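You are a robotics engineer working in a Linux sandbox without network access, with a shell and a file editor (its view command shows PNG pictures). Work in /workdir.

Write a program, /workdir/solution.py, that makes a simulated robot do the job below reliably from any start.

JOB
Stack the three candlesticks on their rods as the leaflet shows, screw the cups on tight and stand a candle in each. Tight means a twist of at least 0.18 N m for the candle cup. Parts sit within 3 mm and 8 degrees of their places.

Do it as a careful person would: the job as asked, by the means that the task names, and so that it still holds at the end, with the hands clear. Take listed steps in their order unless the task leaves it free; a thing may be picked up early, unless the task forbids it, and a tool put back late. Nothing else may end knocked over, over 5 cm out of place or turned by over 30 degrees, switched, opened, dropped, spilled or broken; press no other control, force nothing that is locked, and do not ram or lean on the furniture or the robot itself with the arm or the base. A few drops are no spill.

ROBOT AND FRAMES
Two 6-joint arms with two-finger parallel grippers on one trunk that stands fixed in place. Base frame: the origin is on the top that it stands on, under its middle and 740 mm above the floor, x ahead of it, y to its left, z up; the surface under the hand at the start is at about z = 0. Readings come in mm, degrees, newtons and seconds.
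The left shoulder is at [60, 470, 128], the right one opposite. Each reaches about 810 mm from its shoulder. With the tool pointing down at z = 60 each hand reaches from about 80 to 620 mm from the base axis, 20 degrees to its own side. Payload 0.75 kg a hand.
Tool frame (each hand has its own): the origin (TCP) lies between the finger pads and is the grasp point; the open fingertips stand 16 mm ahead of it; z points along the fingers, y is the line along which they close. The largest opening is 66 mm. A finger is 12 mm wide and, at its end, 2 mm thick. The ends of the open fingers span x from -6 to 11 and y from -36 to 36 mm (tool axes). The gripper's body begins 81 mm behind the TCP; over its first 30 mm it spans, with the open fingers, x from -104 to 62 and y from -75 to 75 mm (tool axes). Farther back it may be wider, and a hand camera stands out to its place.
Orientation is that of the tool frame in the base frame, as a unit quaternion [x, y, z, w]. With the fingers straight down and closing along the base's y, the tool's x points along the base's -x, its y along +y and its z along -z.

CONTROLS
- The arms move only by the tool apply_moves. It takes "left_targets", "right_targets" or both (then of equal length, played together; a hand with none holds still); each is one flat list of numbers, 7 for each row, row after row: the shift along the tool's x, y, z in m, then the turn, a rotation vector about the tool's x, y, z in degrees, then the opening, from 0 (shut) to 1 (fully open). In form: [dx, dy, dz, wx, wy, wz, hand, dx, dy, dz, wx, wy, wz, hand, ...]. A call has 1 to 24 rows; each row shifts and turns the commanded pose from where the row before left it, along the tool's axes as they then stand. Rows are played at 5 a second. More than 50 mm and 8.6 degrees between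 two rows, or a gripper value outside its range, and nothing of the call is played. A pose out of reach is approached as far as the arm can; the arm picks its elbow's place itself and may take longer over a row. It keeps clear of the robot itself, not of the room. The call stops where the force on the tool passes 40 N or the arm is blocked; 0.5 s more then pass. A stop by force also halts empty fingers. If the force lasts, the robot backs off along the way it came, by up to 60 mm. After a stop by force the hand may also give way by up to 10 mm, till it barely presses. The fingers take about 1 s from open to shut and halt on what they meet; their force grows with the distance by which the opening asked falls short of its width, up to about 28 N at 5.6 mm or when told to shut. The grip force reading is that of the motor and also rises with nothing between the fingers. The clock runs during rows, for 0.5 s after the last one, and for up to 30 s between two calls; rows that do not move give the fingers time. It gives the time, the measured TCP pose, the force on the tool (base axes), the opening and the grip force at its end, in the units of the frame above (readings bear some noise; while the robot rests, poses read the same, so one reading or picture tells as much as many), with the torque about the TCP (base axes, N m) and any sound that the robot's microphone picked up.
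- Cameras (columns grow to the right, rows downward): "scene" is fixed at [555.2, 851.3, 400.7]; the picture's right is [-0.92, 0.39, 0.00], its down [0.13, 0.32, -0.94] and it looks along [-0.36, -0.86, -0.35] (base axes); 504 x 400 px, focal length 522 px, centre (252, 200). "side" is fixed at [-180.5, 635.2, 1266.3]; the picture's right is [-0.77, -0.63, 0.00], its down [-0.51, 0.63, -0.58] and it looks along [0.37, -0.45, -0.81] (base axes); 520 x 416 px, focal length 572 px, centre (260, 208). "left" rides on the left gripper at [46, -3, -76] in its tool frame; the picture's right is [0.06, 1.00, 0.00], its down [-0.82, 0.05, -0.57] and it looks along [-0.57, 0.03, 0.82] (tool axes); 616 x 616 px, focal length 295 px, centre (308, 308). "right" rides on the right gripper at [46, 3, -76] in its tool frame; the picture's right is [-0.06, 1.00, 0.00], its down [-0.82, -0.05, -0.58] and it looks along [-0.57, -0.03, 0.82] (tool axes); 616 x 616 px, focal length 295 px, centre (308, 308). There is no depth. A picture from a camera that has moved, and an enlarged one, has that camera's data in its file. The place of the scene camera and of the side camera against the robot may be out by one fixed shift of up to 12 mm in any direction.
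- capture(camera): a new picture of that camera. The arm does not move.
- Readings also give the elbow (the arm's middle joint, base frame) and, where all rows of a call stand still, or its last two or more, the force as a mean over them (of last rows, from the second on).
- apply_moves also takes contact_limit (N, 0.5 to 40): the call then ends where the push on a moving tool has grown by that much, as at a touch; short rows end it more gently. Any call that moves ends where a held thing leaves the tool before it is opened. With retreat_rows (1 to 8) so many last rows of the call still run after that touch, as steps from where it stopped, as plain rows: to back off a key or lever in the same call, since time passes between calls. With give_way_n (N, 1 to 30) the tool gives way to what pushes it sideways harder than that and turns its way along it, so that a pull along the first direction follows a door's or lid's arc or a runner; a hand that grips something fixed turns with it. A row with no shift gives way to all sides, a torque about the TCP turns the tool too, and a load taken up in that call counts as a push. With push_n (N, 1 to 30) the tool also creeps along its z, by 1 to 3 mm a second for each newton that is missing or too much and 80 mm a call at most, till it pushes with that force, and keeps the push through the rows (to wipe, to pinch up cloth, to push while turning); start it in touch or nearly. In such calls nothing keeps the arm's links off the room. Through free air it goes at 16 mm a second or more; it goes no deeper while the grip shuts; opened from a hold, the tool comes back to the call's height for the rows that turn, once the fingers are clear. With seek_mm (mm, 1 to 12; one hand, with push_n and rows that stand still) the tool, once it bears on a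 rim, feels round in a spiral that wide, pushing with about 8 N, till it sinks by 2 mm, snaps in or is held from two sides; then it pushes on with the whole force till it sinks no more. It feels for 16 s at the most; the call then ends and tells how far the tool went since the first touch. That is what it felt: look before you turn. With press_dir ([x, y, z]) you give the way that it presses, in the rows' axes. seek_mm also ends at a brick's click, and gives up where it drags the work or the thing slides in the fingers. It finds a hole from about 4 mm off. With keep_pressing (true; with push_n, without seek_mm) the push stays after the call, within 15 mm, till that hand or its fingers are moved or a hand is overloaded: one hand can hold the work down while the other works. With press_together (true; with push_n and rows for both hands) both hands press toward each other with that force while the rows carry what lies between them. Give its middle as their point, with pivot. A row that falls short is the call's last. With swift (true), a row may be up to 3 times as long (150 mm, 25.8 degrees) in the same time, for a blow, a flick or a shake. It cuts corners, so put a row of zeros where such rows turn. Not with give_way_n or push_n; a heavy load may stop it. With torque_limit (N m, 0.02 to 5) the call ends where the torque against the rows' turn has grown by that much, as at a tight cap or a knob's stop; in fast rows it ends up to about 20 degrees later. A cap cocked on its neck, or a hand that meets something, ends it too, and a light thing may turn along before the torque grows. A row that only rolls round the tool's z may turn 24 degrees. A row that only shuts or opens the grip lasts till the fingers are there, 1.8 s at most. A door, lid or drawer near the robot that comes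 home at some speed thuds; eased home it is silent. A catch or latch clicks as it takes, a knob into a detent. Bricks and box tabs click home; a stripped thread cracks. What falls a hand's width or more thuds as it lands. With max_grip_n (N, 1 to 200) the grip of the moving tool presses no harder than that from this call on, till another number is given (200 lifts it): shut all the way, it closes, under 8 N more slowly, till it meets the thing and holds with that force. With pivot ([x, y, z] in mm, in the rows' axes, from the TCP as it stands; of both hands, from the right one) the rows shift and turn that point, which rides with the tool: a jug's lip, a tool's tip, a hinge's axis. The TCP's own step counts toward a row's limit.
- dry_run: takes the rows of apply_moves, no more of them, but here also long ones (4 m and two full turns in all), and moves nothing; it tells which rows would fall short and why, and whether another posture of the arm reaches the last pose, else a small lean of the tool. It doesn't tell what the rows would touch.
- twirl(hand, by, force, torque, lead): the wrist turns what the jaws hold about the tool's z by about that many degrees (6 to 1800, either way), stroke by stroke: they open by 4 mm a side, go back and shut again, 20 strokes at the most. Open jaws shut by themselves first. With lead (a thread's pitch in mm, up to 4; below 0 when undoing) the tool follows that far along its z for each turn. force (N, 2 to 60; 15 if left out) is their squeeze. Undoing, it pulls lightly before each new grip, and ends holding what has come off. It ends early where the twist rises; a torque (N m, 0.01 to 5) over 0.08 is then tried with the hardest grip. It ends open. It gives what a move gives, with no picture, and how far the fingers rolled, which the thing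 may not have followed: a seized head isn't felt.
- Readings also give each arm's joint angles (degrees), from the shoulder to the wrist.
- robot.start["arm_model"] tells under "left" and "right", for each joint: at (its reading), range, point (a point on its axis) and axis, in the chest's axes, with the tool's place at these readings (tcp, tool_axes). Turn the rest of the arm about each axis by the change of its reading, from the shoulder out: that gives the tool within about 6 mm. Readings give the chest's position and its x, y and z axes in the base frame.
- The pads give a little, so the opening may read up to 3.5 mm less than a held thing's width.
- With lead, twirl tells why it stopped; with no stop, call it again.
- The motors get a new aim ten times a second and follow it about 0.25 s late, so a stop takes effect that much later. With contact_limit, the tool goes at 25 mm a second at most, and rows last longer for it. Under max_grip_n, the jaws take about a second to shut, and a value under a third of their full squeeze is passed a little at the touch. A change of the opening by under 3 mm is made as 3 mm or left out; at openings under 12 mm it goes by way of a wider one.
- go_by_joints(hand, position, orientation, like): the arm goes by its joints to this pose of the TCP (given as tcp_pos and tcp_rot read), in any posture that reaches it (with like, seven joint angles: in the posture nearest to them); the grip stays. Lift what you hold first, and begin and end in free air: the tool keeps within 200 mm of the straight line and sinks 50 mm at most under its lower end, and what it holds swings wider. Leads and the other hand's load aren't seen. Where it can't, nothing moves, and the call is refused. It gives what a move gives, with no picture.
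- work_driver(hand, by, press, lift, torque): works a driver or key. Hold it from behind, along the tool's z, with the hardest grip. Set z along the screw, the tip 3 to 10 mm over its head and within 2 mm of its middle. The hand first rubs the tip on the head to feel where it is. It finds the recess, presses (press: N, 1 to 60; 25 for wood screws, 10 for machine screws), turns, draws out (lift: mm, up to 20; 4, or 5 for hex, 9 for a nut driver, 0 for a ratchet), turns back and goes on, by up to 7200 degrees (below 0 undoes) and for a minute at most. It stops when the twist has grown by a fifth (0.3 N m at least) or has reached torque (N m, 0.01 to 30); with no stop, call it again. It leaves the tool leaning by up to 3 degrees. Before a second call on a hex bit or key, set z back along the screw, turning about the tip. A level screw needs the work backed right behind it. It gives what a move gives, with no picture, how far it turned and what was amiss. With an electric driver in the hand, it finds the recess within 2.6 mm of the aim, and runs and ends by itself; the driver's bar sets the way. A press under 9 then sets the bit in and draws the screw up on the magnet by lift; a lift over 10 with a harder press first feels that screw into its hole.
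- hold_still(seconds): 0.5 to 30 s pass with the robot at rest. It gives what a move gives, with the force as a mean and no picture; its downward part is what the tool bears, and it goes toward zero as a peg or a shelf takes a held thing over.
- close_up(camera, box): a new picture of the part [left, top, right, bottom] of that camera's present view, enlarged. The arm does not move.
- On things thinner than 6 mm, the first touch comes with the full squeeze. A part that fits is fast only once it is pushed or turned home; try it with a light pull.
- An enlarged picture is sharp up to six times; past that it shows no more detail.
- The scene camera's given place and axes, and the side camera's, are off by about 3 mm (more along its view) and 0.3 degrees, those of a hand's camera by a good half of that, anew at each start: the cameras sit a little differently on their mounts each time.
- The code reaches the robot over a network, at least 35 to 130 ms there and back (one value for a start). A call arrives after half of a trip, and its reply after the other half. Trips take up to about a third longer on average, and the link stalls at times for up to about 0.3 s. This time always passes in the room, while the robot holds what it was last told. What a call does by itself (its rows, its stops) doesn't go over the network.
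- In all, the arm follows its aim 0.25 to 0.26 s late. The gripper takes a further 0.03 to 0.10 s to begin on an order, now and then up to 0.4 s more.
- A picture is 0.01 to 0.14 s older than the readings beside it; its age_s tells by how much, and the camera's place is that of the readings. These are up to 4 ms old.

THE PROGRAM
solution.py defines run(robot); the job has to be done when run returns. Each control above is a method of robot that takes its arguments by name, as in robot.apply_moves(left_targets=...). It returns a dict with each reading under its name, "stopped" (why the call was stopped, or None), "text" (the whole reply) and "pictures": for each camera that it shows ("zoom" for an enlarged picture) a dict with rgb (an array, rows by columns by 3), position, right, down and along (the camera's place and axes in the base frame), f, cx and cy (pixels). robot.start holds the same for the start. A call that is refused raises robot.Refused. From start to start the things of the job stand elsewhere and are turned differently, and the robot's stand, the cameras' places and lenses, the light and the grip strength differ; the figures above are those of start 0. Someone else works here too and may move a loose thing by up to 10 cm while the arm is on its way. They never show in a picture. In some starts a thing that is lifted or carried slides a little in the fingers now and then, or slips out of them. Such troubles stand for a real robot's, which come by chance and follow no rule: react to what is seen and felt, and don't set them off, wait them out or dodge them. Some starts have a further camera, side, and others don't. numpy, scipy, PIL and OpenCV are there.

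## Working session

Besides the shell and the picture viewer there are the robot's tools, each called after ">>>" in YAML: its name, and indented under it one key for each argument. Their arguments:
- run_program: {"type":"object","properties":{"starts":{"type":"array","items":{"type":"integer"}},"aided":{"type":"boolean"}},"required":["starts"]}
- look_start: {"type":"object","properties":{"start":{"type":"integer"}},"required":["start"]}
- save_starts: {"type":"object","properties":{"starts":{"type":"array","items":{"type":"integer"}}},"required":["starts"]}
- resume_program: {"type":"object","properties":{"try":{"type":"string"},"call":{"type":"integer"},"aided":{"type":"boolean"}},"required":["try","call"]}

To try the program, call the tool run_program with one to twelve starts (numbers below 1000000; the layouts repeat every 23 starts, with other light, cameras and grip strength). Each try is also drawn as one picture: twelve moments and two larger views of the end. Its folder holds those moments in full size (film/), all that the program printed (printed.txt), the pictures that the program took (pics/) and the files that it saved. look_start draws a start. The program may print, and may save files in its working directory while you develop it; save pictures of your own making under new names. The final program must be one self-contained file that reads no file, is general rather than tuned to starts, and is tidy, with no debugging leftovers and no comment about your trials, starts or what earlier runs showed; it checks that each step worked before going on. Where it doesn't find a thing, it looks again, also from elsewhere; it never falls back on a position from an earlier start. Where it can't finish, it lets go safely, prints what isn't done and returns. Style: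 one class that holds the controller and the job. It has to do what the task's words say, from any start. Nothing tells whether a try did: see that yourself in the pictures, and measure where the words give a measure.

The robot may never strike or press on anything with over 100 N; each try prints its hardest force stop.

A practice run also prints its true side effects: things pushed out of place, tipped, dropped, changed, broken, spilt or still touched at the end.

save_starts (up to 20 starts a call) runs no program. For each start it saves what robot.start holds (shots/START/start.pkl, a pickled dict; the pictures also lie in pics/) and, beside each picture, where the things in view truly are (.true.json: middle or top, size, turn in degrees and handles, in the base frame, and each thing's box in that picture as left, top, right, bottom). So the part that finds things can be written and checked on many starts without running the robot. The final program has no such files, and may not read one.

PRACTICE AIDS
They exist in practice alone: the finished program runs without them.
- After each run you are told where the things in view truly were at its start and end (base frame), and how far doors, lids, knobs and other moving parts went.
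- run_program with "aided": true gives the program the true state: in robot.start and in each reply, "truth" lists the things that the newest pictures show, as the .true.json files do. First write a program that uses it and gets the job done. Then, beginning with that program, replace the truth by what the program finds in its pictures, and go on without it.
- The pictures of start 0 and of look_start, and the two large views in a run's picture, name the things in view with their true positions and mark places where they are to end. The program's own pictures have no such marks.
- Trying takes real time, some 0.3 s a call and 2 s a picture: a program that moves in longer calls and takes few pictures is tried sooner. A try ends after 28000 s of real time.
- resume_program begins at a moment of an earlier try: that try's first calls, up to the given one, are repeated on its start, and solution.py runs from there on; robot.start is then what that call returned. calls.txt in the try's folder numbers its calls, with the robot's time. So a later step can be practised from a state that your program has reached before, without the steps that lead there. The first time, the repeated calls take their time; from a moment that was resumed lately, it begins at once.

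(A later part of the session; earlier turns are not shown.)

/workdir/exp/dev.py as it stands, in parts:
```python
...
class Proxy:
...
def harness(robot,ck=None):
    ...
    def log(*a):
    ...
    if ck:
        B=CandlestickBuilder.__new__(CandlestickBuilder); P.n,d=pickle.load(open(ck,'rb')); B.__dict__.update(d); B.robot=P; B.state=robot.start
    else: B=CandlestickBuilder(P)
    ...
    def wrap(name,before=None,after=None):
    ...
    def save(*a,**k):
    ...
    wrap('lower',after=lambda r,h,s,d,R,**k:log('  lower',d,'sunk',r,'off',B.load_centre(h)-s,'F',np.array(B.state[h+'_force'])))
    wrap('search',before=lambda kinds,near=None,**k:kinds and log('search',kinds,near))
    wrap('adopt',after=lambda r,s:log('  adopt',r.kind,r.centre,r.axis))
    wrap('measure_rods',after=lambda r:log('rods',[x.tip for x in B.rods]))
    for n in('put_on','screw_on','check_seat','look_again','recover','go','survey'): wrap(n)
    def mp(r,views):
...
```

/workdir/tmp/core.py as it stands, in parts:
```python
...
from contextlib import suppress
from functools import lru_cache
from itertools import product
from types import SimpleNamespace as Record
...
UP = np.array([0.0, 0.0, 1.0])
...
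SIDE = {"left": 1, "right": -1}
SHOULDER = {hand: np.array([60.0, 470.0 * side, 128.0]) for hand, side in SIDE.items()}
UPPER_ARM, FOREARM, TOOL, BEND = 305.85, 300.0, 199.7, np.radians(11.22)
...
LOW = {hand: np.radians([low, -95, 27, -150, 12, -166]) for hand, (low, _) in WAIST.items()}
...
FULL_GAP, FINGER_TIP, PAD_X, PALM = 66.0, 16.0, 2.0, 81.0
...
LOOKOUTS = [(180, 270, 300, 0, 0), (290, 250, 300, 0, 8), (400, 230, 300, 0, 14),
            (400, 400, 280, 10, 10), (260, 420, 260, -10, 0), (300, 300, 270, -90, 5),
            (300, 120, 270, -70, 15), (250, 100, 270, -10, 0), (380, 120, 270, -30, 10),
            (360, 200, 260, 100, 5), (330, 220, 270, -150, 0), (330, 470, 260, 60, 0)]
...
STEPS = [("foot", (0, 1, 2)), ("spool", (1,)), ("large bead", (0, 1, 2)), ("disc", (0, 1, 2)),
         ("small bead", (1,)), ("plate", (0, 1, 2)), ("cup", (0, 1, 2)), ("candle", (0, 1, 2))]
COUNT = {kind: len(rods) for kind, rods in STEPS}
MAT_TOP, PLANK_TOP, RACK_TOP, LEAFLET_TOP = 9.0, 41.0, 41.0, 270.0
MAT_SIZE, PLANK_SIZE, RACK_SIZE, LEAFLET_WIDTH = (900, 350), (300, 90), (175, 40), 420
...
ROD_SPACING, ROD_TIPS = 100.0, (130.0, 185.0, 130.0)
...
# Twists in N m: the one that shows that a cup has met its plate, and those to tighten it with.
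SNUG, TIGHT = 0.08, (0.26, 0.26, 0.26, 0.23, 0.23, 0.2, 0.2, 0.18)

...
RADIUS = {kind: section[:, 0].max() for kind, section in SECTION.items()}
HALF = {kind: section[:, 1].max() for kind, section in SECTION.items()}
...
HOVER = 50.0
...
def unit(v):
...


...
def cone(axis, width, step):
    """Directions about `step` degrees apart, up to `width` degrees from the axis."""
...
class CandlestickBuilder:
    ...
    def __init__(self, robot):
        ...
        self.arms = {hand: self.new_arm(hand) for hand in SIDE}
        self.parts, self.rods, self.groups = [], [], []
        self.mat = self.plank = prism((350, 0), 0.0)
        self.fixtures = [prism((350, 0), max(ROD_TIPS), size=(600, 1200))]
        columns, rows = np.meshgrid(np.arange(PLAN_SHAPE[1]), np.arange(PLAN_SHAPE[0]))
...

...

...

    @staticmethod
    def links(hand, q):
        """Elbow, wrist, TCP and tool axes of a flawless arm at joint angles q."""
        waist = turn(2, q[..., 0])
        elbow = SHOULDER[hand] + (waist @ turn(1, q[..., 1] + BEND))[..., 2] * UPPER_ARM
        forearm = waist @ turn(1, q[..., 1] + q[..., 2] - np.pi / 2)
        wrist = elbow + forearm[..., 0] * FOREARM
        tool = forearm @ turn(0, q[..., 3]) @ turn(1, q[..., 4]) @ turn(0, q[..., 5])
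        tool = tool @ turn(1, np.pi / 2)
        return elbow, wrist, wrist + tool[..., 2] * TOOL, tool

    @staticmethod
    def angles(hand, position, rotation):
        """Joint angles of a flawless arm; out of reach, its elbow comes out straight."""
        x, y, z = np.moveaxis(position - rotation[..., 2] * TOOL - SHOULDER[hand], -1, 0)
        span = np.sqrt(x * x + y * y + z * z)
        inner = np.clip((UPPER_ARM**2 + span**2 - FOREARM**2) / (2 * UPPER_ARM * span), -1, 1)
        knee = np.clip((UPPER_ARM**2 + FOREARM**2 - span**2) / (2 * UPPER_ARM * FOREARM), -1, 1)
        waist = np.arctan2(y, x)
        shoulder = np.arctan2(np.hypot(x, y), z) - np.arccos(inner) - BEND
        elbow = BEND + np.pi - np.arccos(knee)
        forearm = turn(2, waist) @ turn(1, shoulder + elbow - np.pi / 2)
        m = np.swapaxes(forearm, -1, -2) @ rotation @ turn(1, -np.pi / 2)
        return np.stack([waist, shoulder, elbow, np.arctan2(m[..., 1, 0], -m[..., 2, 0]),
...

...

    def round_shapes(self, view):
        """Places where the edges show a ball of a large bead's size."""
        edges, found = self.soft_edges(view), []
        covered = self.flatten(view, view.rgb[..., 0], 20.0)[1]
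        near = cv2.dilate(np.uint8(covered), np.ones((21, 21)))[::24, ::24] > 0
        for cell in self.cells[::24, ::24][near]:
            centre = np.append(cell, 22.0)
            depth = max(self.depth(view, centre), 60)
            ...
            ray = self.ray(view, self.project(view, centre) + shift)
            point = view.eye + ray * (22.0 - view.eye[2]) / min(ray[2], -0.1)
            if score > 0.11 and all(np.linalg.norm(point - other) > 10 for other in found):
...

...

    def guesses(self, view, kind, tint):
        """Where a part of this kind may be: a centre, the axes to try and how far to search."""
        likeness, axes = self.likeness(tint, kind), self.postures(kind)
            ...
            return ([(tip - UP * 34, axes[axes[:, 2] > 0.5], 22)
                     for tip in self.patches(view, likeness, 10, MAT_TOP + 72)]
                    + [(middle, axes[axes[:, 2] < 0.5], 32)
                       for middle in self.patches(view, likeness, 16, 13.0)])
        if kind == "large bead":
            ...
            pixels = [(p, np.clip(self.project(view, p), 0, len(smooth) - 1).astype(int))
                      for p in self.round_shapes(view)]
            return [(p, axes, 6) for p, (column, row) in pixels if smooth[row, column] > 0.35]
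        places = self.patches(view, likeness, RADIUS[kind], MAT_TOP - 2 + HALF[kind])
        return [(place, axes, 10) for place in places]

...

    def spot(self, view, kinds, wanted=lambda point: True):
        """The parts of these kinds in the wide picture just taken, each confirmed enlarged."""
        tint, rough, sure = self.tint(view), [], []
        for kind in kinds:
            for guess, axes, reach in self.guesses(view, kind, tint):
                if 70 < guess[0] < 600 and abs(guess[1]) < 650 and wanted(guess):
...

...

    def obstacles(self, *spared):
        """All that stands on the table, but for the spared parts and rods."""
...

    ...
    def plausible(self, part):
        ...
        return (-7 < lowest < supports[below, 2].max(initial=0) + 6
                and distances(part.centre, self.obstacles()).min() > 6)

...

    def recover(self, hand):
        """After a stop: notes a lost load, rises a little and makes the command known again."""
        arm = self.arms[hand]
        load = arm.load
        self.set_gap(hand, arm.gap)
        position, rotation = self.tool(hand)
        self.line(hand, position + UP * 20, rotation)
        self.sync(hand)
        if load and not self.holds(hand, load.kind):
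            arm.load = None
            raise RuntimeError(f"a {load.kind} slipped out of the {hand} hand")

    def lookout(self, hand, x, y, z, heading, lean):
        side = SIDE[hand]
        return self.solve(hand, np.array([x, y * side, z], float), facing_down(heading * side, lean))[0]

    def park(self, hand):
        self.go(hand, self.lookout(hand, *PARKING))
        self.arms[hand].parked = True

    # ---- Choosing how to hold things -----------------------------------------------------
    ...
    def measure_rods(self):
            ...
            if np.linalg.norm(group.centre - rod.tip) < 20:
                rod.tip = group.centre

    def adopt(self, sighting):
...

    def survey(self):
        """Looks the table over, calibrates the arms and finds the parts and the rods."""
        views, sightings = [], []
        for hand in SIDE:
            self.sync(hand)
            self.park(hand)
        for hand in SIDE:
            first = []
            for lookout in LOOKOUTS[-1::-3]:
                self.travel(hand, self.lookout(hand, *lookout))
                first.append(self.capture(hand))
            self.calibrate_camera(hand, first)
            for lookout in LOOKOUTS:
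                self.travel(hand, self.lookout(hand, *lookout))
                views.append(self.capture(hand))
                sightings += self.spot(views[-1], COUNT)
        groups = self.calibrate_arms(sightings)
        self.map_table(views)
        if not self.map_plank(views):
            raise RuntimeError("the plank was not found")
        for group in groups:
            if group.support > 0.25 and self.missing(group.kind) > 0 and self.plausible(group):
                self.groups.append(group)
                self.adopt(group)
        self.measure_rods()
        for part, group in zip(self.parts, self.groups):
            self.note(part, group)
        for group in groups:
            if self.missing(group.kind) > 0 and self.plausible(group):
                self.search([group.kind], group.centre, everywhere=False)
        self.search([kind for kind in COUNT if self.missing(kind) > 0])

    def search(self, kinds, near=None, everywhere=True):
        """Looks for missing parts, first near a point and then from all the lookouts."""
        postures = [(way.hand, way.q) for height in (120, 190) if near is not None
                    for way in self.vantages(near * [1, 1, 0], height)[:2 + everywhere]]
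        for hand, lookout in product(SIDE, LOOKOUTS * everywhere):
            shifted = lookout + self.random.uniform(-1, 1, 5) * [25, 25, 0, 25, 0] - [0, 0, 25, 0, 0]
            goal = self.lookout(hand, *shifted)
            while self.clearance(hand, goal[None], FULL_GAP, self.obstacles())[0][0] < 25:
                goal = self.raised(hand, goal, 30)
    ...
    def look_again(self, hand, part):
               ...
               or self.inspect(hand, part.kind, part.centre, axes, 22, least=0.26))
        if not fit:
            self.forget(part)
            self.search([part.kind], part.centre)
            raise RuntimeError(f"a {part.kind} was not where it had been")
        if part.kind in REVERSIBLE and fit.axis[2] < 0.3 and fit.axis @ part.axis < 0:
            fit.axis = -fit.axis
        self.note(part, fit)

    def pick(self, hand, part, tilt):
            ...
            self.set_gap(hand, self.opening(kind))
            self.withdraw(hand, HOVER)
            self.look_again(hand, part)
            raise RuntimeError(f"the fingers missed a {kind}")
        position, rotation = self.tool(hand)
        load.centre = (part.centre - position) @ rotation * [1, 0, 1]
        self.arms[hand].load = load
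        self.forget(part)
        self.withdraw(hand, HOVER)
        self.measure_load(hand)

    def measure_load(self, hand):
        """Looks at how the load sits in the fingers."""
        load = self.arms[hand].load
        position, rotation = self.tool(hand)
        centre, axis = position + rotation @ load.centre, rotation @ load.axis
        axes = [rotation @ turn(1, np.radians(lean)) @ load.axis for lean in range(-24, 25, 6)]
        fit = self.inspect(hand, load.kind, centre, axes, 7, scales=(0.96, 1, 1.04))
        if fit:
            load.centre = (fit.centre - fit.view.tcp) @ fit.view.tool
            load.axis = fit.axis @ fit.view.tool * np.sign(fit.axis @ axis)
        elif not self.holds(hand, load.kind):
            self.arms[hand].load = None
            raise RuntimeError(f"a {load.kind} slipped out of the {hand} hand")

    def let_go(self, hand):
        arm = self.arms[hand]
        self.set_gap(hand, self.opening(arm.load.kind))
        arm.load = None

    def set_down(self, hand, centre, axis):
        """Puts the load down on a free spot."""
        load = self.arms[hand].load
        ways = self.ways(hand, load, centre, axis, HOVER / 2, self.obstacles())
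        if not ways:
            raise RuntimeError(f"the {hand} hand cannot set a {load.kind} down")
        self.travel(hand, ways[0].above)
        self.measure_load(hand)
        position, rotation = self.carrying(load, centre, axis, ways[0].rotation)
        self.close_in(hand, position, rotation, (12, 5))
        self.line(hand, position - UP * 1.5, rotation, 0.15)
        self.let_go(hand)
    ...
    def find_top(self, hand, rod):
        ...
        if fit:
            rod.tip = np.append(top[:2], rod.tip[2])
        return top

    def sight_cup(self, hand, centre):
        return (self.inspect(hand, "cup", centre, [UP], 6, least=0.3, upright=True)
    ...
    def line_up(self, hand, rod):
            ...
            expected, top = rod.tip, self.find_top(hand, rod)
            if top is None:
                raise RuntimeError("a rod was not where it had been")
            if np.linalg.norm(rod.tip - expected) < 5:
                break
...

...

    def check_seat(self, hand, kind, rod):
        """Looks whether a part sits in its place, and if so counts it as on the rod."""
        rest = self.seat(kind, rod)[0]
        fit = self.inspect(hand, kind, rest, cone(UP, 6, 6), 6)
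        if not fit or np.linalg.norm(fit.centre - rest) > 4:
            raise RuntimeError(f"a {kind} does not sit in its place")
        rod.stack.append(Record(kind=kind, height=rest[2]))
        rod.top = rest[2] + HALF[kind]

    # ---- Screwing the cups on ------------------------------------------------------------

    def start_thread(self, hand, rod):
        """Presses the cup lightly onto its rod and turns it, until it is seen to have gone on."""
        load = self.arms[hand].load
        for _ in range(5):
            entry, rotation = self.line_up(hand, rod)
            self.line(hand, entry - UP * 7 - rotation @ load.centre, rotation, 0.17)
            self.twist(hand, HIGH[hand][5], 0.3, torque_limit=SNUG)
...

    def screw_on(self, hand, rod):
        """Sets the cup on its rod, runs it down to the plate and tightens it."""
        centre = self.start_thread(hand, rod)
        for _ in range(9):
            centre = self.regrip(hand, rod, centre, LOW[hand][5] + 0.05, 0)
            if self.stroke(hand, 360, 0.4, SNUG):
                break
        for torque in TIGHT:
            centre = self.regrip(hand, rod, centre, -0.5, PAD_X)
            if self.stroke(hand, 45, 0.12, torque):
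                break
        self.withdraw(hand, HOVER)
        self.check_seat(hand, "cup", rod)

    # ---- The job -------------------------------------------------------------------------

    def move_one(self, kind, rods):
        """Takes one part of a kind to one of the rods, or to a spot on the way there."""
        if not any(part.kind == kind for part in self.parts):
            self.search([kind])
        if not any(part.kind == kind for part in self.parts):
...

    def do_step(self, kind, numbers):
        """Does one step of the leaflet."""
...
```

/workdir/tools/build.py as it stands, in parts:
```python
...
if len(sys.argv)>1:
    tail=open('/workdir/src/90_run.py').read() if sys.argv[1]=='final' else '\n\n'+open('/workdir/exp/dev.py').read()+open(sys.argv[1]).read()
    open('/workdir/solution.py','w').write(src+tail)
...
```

View /workdir/tmp/m.png

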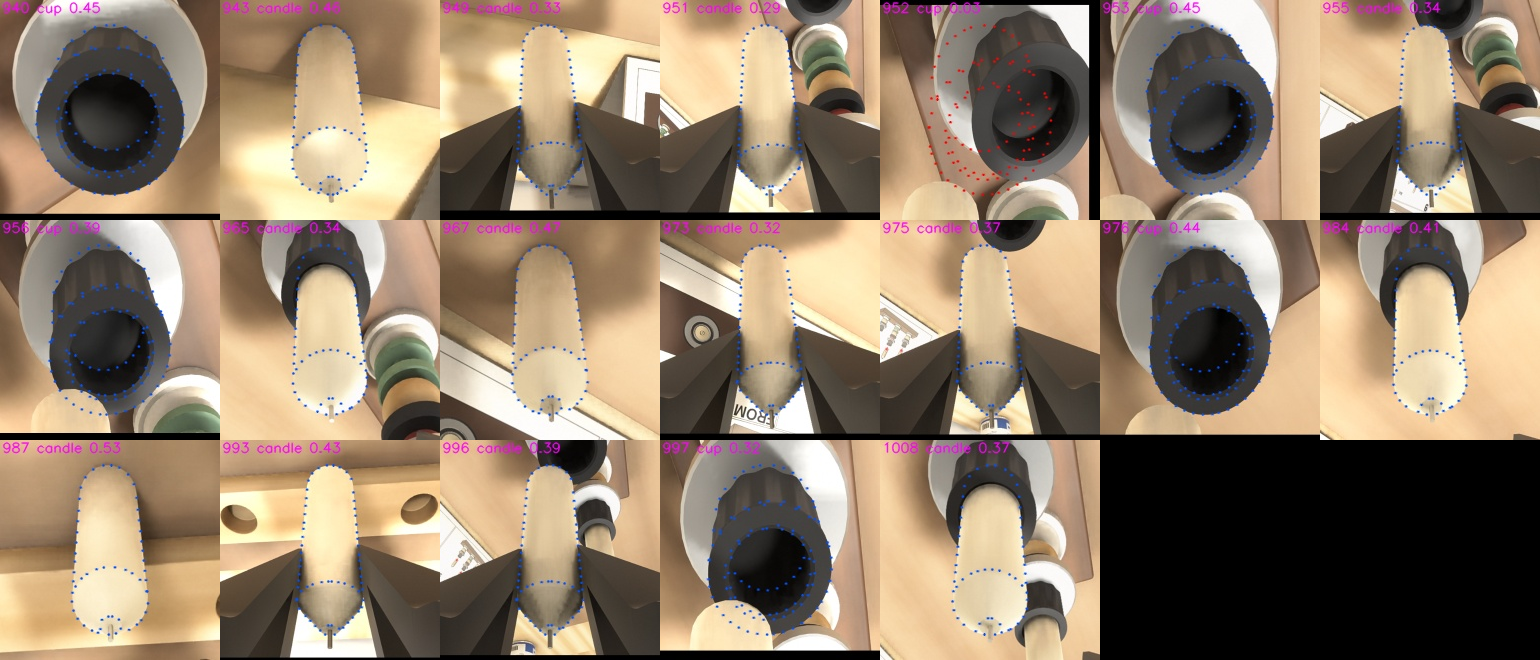

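```bash
cd /workdir
python3 - <<'EOF'
def sub(p,a,b):
    s=open(p).read(); assert s.count(a)==1,(p,a,s.count(a)); open(p,'w').write(s.replace(a,b))
def between(p,a,b,new):
    s=open(p).read(); i=s.index(a); j=s.index(b,i) if b else len(s); open(p,'w').write(s[:i]+new+s[j:])

sub('src/10_head.py','''SNUG, TIGHT = 0.08, (0.26, 0.26, 0.26, 0.23, 0.23, 0.2, 0.2, 0.18)''','''SNUG, TIGHT = 0.08, (0.26, 0.26, 0.23, 0.2, 0.18)''')
sub('src/10_head.py','''        self.parts, self.rods, self.groups = [], [], []
''','''        self.parts, self.rods, self.groups = [], [], []
        self.rods_known, self.lost = False, []
''')

# --- map
between('src/45_map.py','    def obstacles(self','    @staticmethod\n    def on_axis','''    @staticmethod
    def plank_under(tips):
        along = tips[2] - tips[0]
        return prism(tips[1], PLANK_TOP, size=PLANK_SIZE, yaw=np.arctan2(along[1], along[0]))

    def move_rod(self, rod, point):
        rod.tip = np.append(point[:2], rod.tip[2])
        self.plank = self.plank_under([rod.tip for rod in self.rods])

    def obstacles(self, *spared):
        """All that stands on the table, the plank first, but for the spared parts and rods."""
        prisms = [self.plank.copy(), *self.fixtures]
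        prisms += [self.bulk(part) for part in self.parts if not any(part is s for s in spared)]
        for rod in self.rods:
            if any(rod is s for s in spared):
                prisms[0][2] -= 16
                continue
            prisms.append(prism(rod.tip, rod.tip[2], 4))
            prisms += [self.bulk(Record(kind=part.kind, centre=self.on_axis(rod, part.height), axis=UP))
                       for part in rod.stack]
        return np.array(prisms)

''')
sub('src/45_map.py','distances(part.centre, self.obstacles()).min() > 6)','distances(part.centre, self.obstacles()[1:]).min() > 6)')

# --- vision: guesses at a level
sub('src/30_vision.py','''    def round_shapes(self, view):
        """Places where the edges show a ball of a large bead's size."""
        edges, found = self.soft_edges(view), []
        covered = self.flatten(view, view.rgb[..., 0], 20.0)[1]''','''    def round_shapes(self, view, height):
        """Places where the edges show a ball of a large bead's size."""
        edges, found = self.soft_edges(view), []
        covered = self.flatten(view, view.rgb[..., 0], height)[1]''')
sub('src/30_vision.py','centre = np.append(cell, 22.0)','centre = np.append(cell, height)')
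sub('src/30_vision.py','ray * (22.0 - view.eye[2])','ray * (height - view.eye[2])')
sub('src/30_vision.py','''    def guesses(self, view, kind, tint):
        """Where a part of this kind may be: a centre, the axes to try and how far to search."""''','''    def guesses(self, view, kind, tint, level):
        """Where a part may rest at about a level: a centre, the axes to try and how far to search."""''')
sub('src/30_vision.py','10, MAT_TOP + 72)','10, level + 72)')
sub('src/30_vision.py','16, 13.0)','16, level + 4)')
sub('src/30_vision.py','self.round_shapes(view)]','self.round_shapes(view, level + 13)]')
sub('src/30_vision.py','MAT_TOP - 2 + HALF[kind])','level - 2 + HALF[kind])')
sub('src/30_vision.py','''    def spot(self, view, kinds, wanted=lambda point: True):''','''    def spot(self, view, kinds, wanted=lambda point: True, levels=(MAT_TOP,)):''')
sub('src/30_vision.py','''        for kind in kinds:
            for guess, axes, reach in self.guesses(view, kind, tint):''','''        for kind, level in product(kinds, levels):
            for guess, axes, reach in self.guesses(view, kind, tint, level):''')

# --- plan: loss of a load
between('src/50_plan.py','    def recover(self','    def lookout(self','''    def recover(self, hand):
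        """After a stop: rises a little, makes the command known again and checks on the load."""
        self.set_gap(hand, self.arms[hand].gap)
        position, rotation = self.tool(hand)
        self.line(hand, position + UP * 20, rotation)
        self.sync(hand)
        self.check_load(hand)

    def check_load(self, hand):
        arm = self.arms[hand]
        if arm.load and not self.holds(hand, arm.load.kind):
            kind, arm.load = arm.load.kind, None
            self.lose(kind, self.tool(hand)[0], f"slipped out of the {hand} hand")

    def lose(self, kind, point, how):
        """Notes where a part was last known to be, and breaks off what was being done with it."""
        self.lost.append((kind, point))
        raise RuntimeError(f"a {kind} {how}")

''')

# --- find
between('src/55_find.py','    def survey(self',None,'''    def survey(self):
        """Looks the table over, calibrates the arms and finds the parts and the rods."""
        views, sightings = [], []
        for hand in SIDE:
            self.sync(hand)
            self.park(hand)
        for hand in SIDE:
            first = []
            for lookout in LOOKOUTS[-1::-3]:
                self.travel(hand, self.lookout(hand, *lookout))
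                first.append(self.capture(hand))
            self.calibrate_camera(hand, first)
            for lookout in LOOKOUTS:
                self.travel(hand, self.lookout(hand, *lookout))
                views.append(self.capture(hand))
                sightings += self.spot(views[-1], COUNT)
        groups = self.calibrate_arms(sightings)
        self.map_table(views)
        if not self.map_plank(views):
            self.find_rods()
        for group in groups:
            if group.support > 0.25 and self.missing(group.kind) > 0 and self.plausible(group):
                self.groups.append(group)
                self.adopt(group)
        self.measure_rods()
        for part, group in zip(self.parts, self.groups):
            self.note(part, group)
        for group in groups:
            if self.missing(group.kind) > 0 and self.plausible(group):
                self.search([group.kind], group.centre, everywhere=False)
        self.search(COUNT)

    def fresh_lookouts(self):
        """Postures near the lookouts, a new choice each time, that keep clear of everything."""
        for hand, lookout in product(SIDE, LOOKOUTS):
            shifted = lookout + self.random.uniform(-1, 1, 5) * [25, 25, 0, 25, 0] - [0, 0, 25, 0, 0]
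            goal = self.lookout(hand, *shifted)
            for _ in range(5):
                if self.clearance(hand, goal[None], FULL_GAP, self.obstacles())[0][0] > 25:
                    yield hand, goal
                    break
                goal = self.raised(hand, goal, 30)

    def look_from(self, hand, goal):
        self.arms[hand].gap = FULL_GAP
        self.travel(hand, goal)
        return self.capture(hand)

    def search(self, kinds, near=None, everywhere=True):
        """Looks for missing parts, first near a point and then from all the lookouts."""
        postures = [(way.hand, way.q) for height in (120, 190) if near is not None
                    for way in self.vantages(near * [1, 1, 0], height)[:2 + everywhere]]
        for hand, goal in chain(postures, self.fresh_lookouts() if everywhere else []):
            kinds = [kind for kind in kinds if self.missing(kind) > 0]
            if not kinds:
                return
            prisms = self.obstacles()

            def unexplained(point):
                on_plank = distances(point * [1, 1, 0], self.plank)[0] < 5
                return distances(point, prisms).min() > 0 and (on_plank or not 45 < point[2] < 70)

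            for fit in self.spot(self.look_from(hand, goal), kinds, unexplained, (MAT_TOP, PLANK_TOP)):
                if fit.score > 0.28 and self.missing(fit.kind) > 0 and self.plausible(fit):
                    self.adopt(fit)

    def sight_rods(self):
        """Looks at the top of each rod that has no candle on it; tells whether all were seen."""
        for rod in self.rods:
            if rod.stack and rod.stack[-1].kind == "candle":
                continue
            for way in self.vantages(self.on_axis(rod, max(rod.top, rod.tip[2])), 60):
                self.travel(way.hand, way.q)
                if self.find_top(way.hand, rod) is not None:
                    break
            else:
                return False
        return True

    def find_rods(self):
        """Finds the rods anew, and if they are not near their old places, the plank first."""
        if not self.rods or not self.sight_rods():
            views = [self.look_from(hand, goal) for hand, goal in self.fresh_lookouts()]
            if not self.map_plank(views) or not self.sight_rods():
                raise RuntimeError("the plank with its rods was not found")
        self.rods_known = True
''')
sub('src/10_head.py','from itertools import product','from itertools import chain, product')
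sub('src/55_find.py','''                rod.tip = group.centre
''','''                self.move_rod(rod, group.centre)
        self.rods_known = len(groups) == len(self.rods)
''')

# --- handle
sub('src/60_handle.py','''            self.forget(part)
            self.search([part.kind], part.centre)
            raise RuntimeError(f"a {part.kind} was not where it had been")
''','''            self.forget(part)
            self.lose(part.kind, part.centre, "was not where it had been")
''')
sub('src/60_handle.py','''        elif not self.holds(hand, load.kind):
            self.arms[hand].load = None
            raise RuntimeError(f"a {load.kind} slipped out of the {hand} hand")
''','''        self.check_load(hand)
''')
sub('src/60_handle.py','''        self.withdraw(hand, HOVER)
        return part
''','''        self.withdraw(hand, HOVER)
        self.look_again(hand, part)

    def put_aside(self, hand):
        """Frees a hand by setting its load down on any free spot that it can."""
        load, prisms = self.arms[hand].load, self.obstacles()
        spots = self.free_spots(Record(kind=load.kind, axis=ring(1)[0]), prisms)
        for axis, spot in product([UP, *ring(8)], spots):
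            centre = spot + UP * self.resting_height(load.kind, axis)
            if self.ways(hand, load, centre, axis, HOVER / 2, prisms):
                return self.set_down(hand, centre, axis)
        self.let_go(hand)
        self.lose(load.kind, self.tool(hand)[0], "could not be set down")

    # ---- Bringing the rods within reach --------------------------------------------------

    @staticmethod
    def shortfall(tips):
        """By how much in all the hands, pointing straight down, fall short of the rods' tips."""
        lacks = []
        for hand, side in SIDE.items():
            x, y, z = (tips + UP * (TOOL + 55) - SHOULDER[hand]).T
            lacks.append(np.maximum(np.sqrt(x * x + y * y + z * z) - 597, -side * y * 0.31 - x))
        return np.maximum(np.min(lacks, 0), 0).sum()

    def plan_drag(self):
        """The rod to draw the plank by, the shift, and where the rods' tips will then be."""
        tips, options = np.array([rod.tip for rod in self.rods]), []
        for number, way, length in product(range(3), ring(24), range(5, 41, 5)):
            moved = tips + way * length
            if number != 1:
                trail = tips[number] + (tips[1] - tips[number]) * 2.2
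                along = unit((trail - moved[number]) * [1, 1, 0])
                spacing = abs(np.arange(3) - number)[:, None] * ROD_SPACING
                moved[:, :2] = (moved[number] + along * spacing)[:, :2]
            plank = self.plank_under(moved)
            crowding = sum(max(RADIUS[part.kind] + 6 - distances(part.centre * [1, 1, 0], plank)[0], 0)
                           for part in self.parts)
            cost = 2 * self.shortfall(moved) + 0.2 * np.linalg.norm(moved - tips) + 0.7 * crowding
            options.append((cost, self.rods[number], way * length, moved))
        return min(options, key=lambda option: option[0])[1:]

    def draw_plank(self):
        """Slides the plank a little, by a bare rod, if a cup could not be screwed on where it is."""
        start = self.rods[1].tip
        for _ in range(2):
            if (self.shortfall(np.array([rod.tip for rod in self.rods])) < 4
                    or np.linalg.norm(self.rods[1].tip - start) > 22):
                return
            rod, shift, tips = self.plan_drag()
            options = [(way, grip) for hand, tilt in product(SIDE, (0, 10, 20, 30))
                       for grip in [self.hold("rod", tilt)]
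                       for way in self.ways(hand, grip, rod.tip, UP, 85, self.obstacles(rod))]
            if not options:
                return
            way, grip = min(options, key=lambda option: option[0].cost
                            - 2 * abs(option[0].rotation[:, 1] @ unit(shift)))
            hand = way.hand
            self.arms[hand].gap = self.opening("rod")
            self.travel(hand, way.above)
            self.find_top(hand, rod)
            position, rotation = self.carrying(grip, rod.tip, UP, way.rotation)
            self.close_in(hand, position, rotation, (40, 15, 0))
            self.set_gap(hand, 0)
            self.rods_known = False
            for share in (0.5, 1, 1):
                self.line(hand, position + shift * share + UP * 2, rotation, 0.1)
                miss = (self.tool(hand)[0] - position - shift * share) * [1, 1, 0]
                self.arms[hand].trim = self.arms[hand].trim - np.clip(0.7 * miss, -6, 6)
            self.relax(hand, 2)
            self.set_gap(hand, self.opening("rod"))
            self.withdraw(hand, 85)
            for each, tip in zip(self.rods, tips):
                self.move_rod(each, tip)
            self.find_rods()
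''')
sub('src/60_handle.py','''        if fit:
            rod.tip = np.append(top[:2], rod.tip[2])
        return top
''','''        if fit:
            self.move_rod(rod, top)
        return top
''')
sub('src/60_handle.py','''            if top is None:
                raise''','''            if top is None:
                self.rods_known = False
                raise''')
between('src/60_handle.py','    def check_seat(self','    # ---- Screwing','''    def check_seat(self, hand, kind, rod):
        """Looks whether a part sits in its place, from elsewhere if need be, and counts it."""
        rest = self.seat(kind, rod)[0]
        rod.stack.append(Record(kind=kind, height=rest[2]))
        top = self.on_axis(rod, max(rod.tip[2], rest[2] + HALF[kind]))
        for way in [None, *self.vantages(top, 40)]:
            if way:
                hand = way.hand
                self.travel(hand, way.q)
            fit = self.inspect(hand, kind, rest, cone(UP, 6, 6), 6)
            if fit and np.linalg.norm((fit.centre - rest) * [1, 1, 0.8]) < 4.5:
                rod.top = rest[2] + HALF[kind]
                return
        rod.stack.pop()
        self.lose(kind, rest, "did not come to sit in its place")

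''')
sub('src/60_handle.py','''        if not fit:
            raise RuntimeError("a cup came off its rod")
        rod.tip = np.append(fit.centre[:2], rod.tip[2])
''','''        if not fit:
            self.withdraw(hand, HOVER)
            fit = self.sight_cup(hand, centre)
        if not fit:
            self.lose("cup", centre, "came off its rod")
        self.move_rod(rod, fit.centre)
''')
between('src/60_handle.py','    def screw_on(self',None,'''    def screw_on(self, hand, rod):
        """Sets the cup on its rod, runs it down to the plate and tightens it."""
        start = centre = self.start_thread(hand, rod)
        torques = list(TIGHT)
        for _ in range(14):
            centre = self.regrip(hand, rod, centre, LOW[hand][5] + 0.05, 0)
            if not self.stroke(hand, 360, 0.4, SNUG):
                continue
            centre = self.regrip(hand, rod, centre, -0.5, PAD_X)
            if centre[2] > start[2] - 2.5:
                self.set_gap(hand, self.opening("cup"))
                continue
            if self.stroke(hand, 45, 0.12, torques[0]):
                break
            torques = torques[1:] or torques
        else:
            print("Not done: a cup did not come tight.")
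        self.withdraw(hand, HOVER)
        self.check_seat(hand, "cup", rod)
''')
between('src/70_job.py','    def do_step(self',None,'''    def regroup(self):
        """After a setback: frees the hands and finds what is no longer where it was."""
        self.free_hands()
        if not self.rods_known:
            self.find_rods()
        while self.lost:
            kind, point = self.lost.pop()
            self.search([kind], point)

    def free_hands(self):
        for hand, arm in self.arms.items():
            if arm.load:
                self.put_aside(hand)

    def persist(self, action, tries):
        """Repeats an action, through setbacks, until it has nothing left to do."""
        for _ in range(tries):
            try:
                if not action():
                    return True
            except RuntimeError as setback:
                print(f"Setback: {setback}.")
            except self.robot.Refused as refusal:
                print(f"Setback: {refusal}")
                for hand in SIDE:
                    self.sync(hand)
        return False

    def open_places(self, kind, numbers):
        return [self.rods[i] for i in numbers if all(part.kind != kind for part in self.rods[i].stack)]

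    def advance(self, kind, numbers):
        """Works on a step of the leaflet; tells whether there was anything left to do."""
        rods = self.open_places(kind, numbers)
        if rods:
            self.regroup()
            outer = [rod for rod in rods if rod is not self.rods[1]]
            self.move_one(kind, outer if outer and kind == "candle" else rods)
        return bool(rods)

    def build(self):
        """Does the whole job, or as much of it as can be done in order."""
        steps = list(STEPS)
        if self.persist(self.survey, 2):
            self.persist(self.draw_plank, 2)
            while steps and self.persist(partial(self.advance, *steps[0]), 6 + 4 * len(steps[0][1])):
                steps.pop(0)
        self.persist(self.free_hands, 3)
        for hand in SIDE:
            self.persist(partial(self.park, hand), 2)
        for kind, numbers in steps:
            count = len(self.open_places(kind, numbers) if self.rods else numbers)
            print(f"Not done: {count} of {len(numbers)} in the step '{kind}'.")
''')
sub('src/10_head.py','from functools import lru_cache','from functools import lru_cache, partial')
sub('src/55_find.py','''        views, sightings = [], []
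        for hand in SIDE:
            self.sync(hand)''','''        views, sightings, self.parts, self.groups = [], [], [], []
        for hand in SIDE:
            self.sync(hand)''')
s=open('exp/dev.py').read()
s=s.replace("B.__dict__.update(d);","B.lost=[]; B.rods_known=True; B.__dict__.update(d);")
s=s.replace("for n in('put_on',","wrap('plan_drag',after=lambda r:(save(),log('DRAG',r[0].tip,r[1],r[2][:,:2].ravel())))\n    wrap('find_rods',after=lambda r:log('rods',[x.tip for x in B.rods]))\n    for n in('lose','find_rods','move_one','put_aside','draw_plank','put_on',")
s=s.replace("before=lambda kinds,near=None,**k:kinds and log('search',kinds,near)","before=lambda kinds,near=None,**k:[q for q in kinds if B.missing(q)>0] and log('search',[q for q in kinds if B.missing(q)>0],near)")
open('exp/dev.py','w').write(s)
EOF
cat > exp/full.py <<'EOF'
def run(robot):
    B=harness(robot)
    try: B.build()
    except Exception as e: B.log(traceback.format_exc()); print(repr(e))
    B.log('END t=%.0f cpu=%.0f'%(B.state['clock'],time.process_time())); B.save()
EOF
python3 tools/build.py exp/full.py && python3 -m pyflakes tmp/core.py 2>&1 | head; cat tmp/p3.py | head -40
```

```text
1794 lines
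python3.13: No module named pyflakes
from ld import *
out=[]
def draw(B,views):
    st=[]
    for v in views:
        im,c=B.flatten(v,v.rgb,20); im[~c]=np.nan; st.append(im)
    im=np.nan_to_num(np.nanmedian(st,0)).astype(np.uint8)
    for pr in [*B.obstacles(),B.mat]:
        pr=pr.copy(); pr[2]=999
        d=distances(np.dstack([B.cells,0*B.cells[...,0]]),pr)[...,0]; im[abs(d)<1.3]=(0,0,255)
    return im.transpose(1,0,2)[::-1,::-1]
import warnings; warnings.simplefilter('ignore')
for f in sorted(glob.glob('runs/010_*')):
    T,B,views,S,LOG=load(f); G=B.calibrate_arms(S); t=time.process_time()
    B.map_table(views); print(B.map_plank(views),time.process_time()-t,len(B.fixtures),B.plank,[x['centre'] for x in T if 'plank' in x['name']])
    for g in G:
        if g.support>.25 and B.missing(g.kind)>0 and B.plausible(g): B.adopt(g)
    print({k:B.missing(k) for k in COUNT if B.missing(k)},[(g.kind,g.centre.round().tolist(),round(g.support,2)) for g in G if B.plausible(g)])
    out.append(draw(B,views))
    t=time.process_time()
    for kind,nums in STEPS:
        rods=[B.rods[i] for i in nums]
        while rods and any(p.kind==kind for p in B.parts):
            part,rod,picking,fitting=B.next_move(kind,rods); c,key=B.cheapest(picking,fitting)
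            txt='%s %s ax%.1f -> %s: %.1f %s'%(kind,part.centre.round(),part.axis[2],rod.tip.round(),c,key)
            if c>25: r=B.relay(part,picking,fitting); txt+=' relay %.1f %s %s %s'%r
            if c>14 or len(sys.argv)>1: print('   ',txt)
            B.forget(part); rods=[r for r in rods if r is not rod]; rest=B.seat(kind,rod)[0]; rod.stack.append(Record(kind=kind,height=rest[2])); rod.top=rest[2]+HALF[kind]
    print(time.process_time()-t)
cv2.imwrite('tmp/m.png',cv2.resize(np.vstack([np.hstack(out[:2]),np.hstack(out[2:])])[:,:,::-1],None,fx=1.3,fy=1.3))
```

```bash
cd /workdir; wc -l src/*.py exp/*.py tools/*; ls runs | tail -5
```

```text
   262 src/10_head.py
    62 src/20_model.py
   110 src/25_motion.py
   293 src/30_vision.py
   131 src/40_survey.py
   117 src/45_map.py
   227 src/50_plan.py
   145 src/55_find.py
   366 src/60_handle.py
    81 src/70_job.py
     5 src/90_run.py
    87 exp/dev.py
    28 exp/e1.py
     7 exp/e2.py
    14 exp/e3.py
    33 exp/e4.py
    30 exp/e5.py
     6 exp/e6.py
    25 exp/e7.py
    93 exp/fit0.py
   126 exp/fit1.py
     5 exp/full.py
    35 exp/lib0.py
     1 tools/brief.sh
     9 tools/build.py
    12 tools/montage.py
    27 tools/pnp0.py
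     4 tools/tiles.py
     9 tools/truth.py
  2350 total
023_start0
024_start0
025_start0
026_start0
027_start0
```

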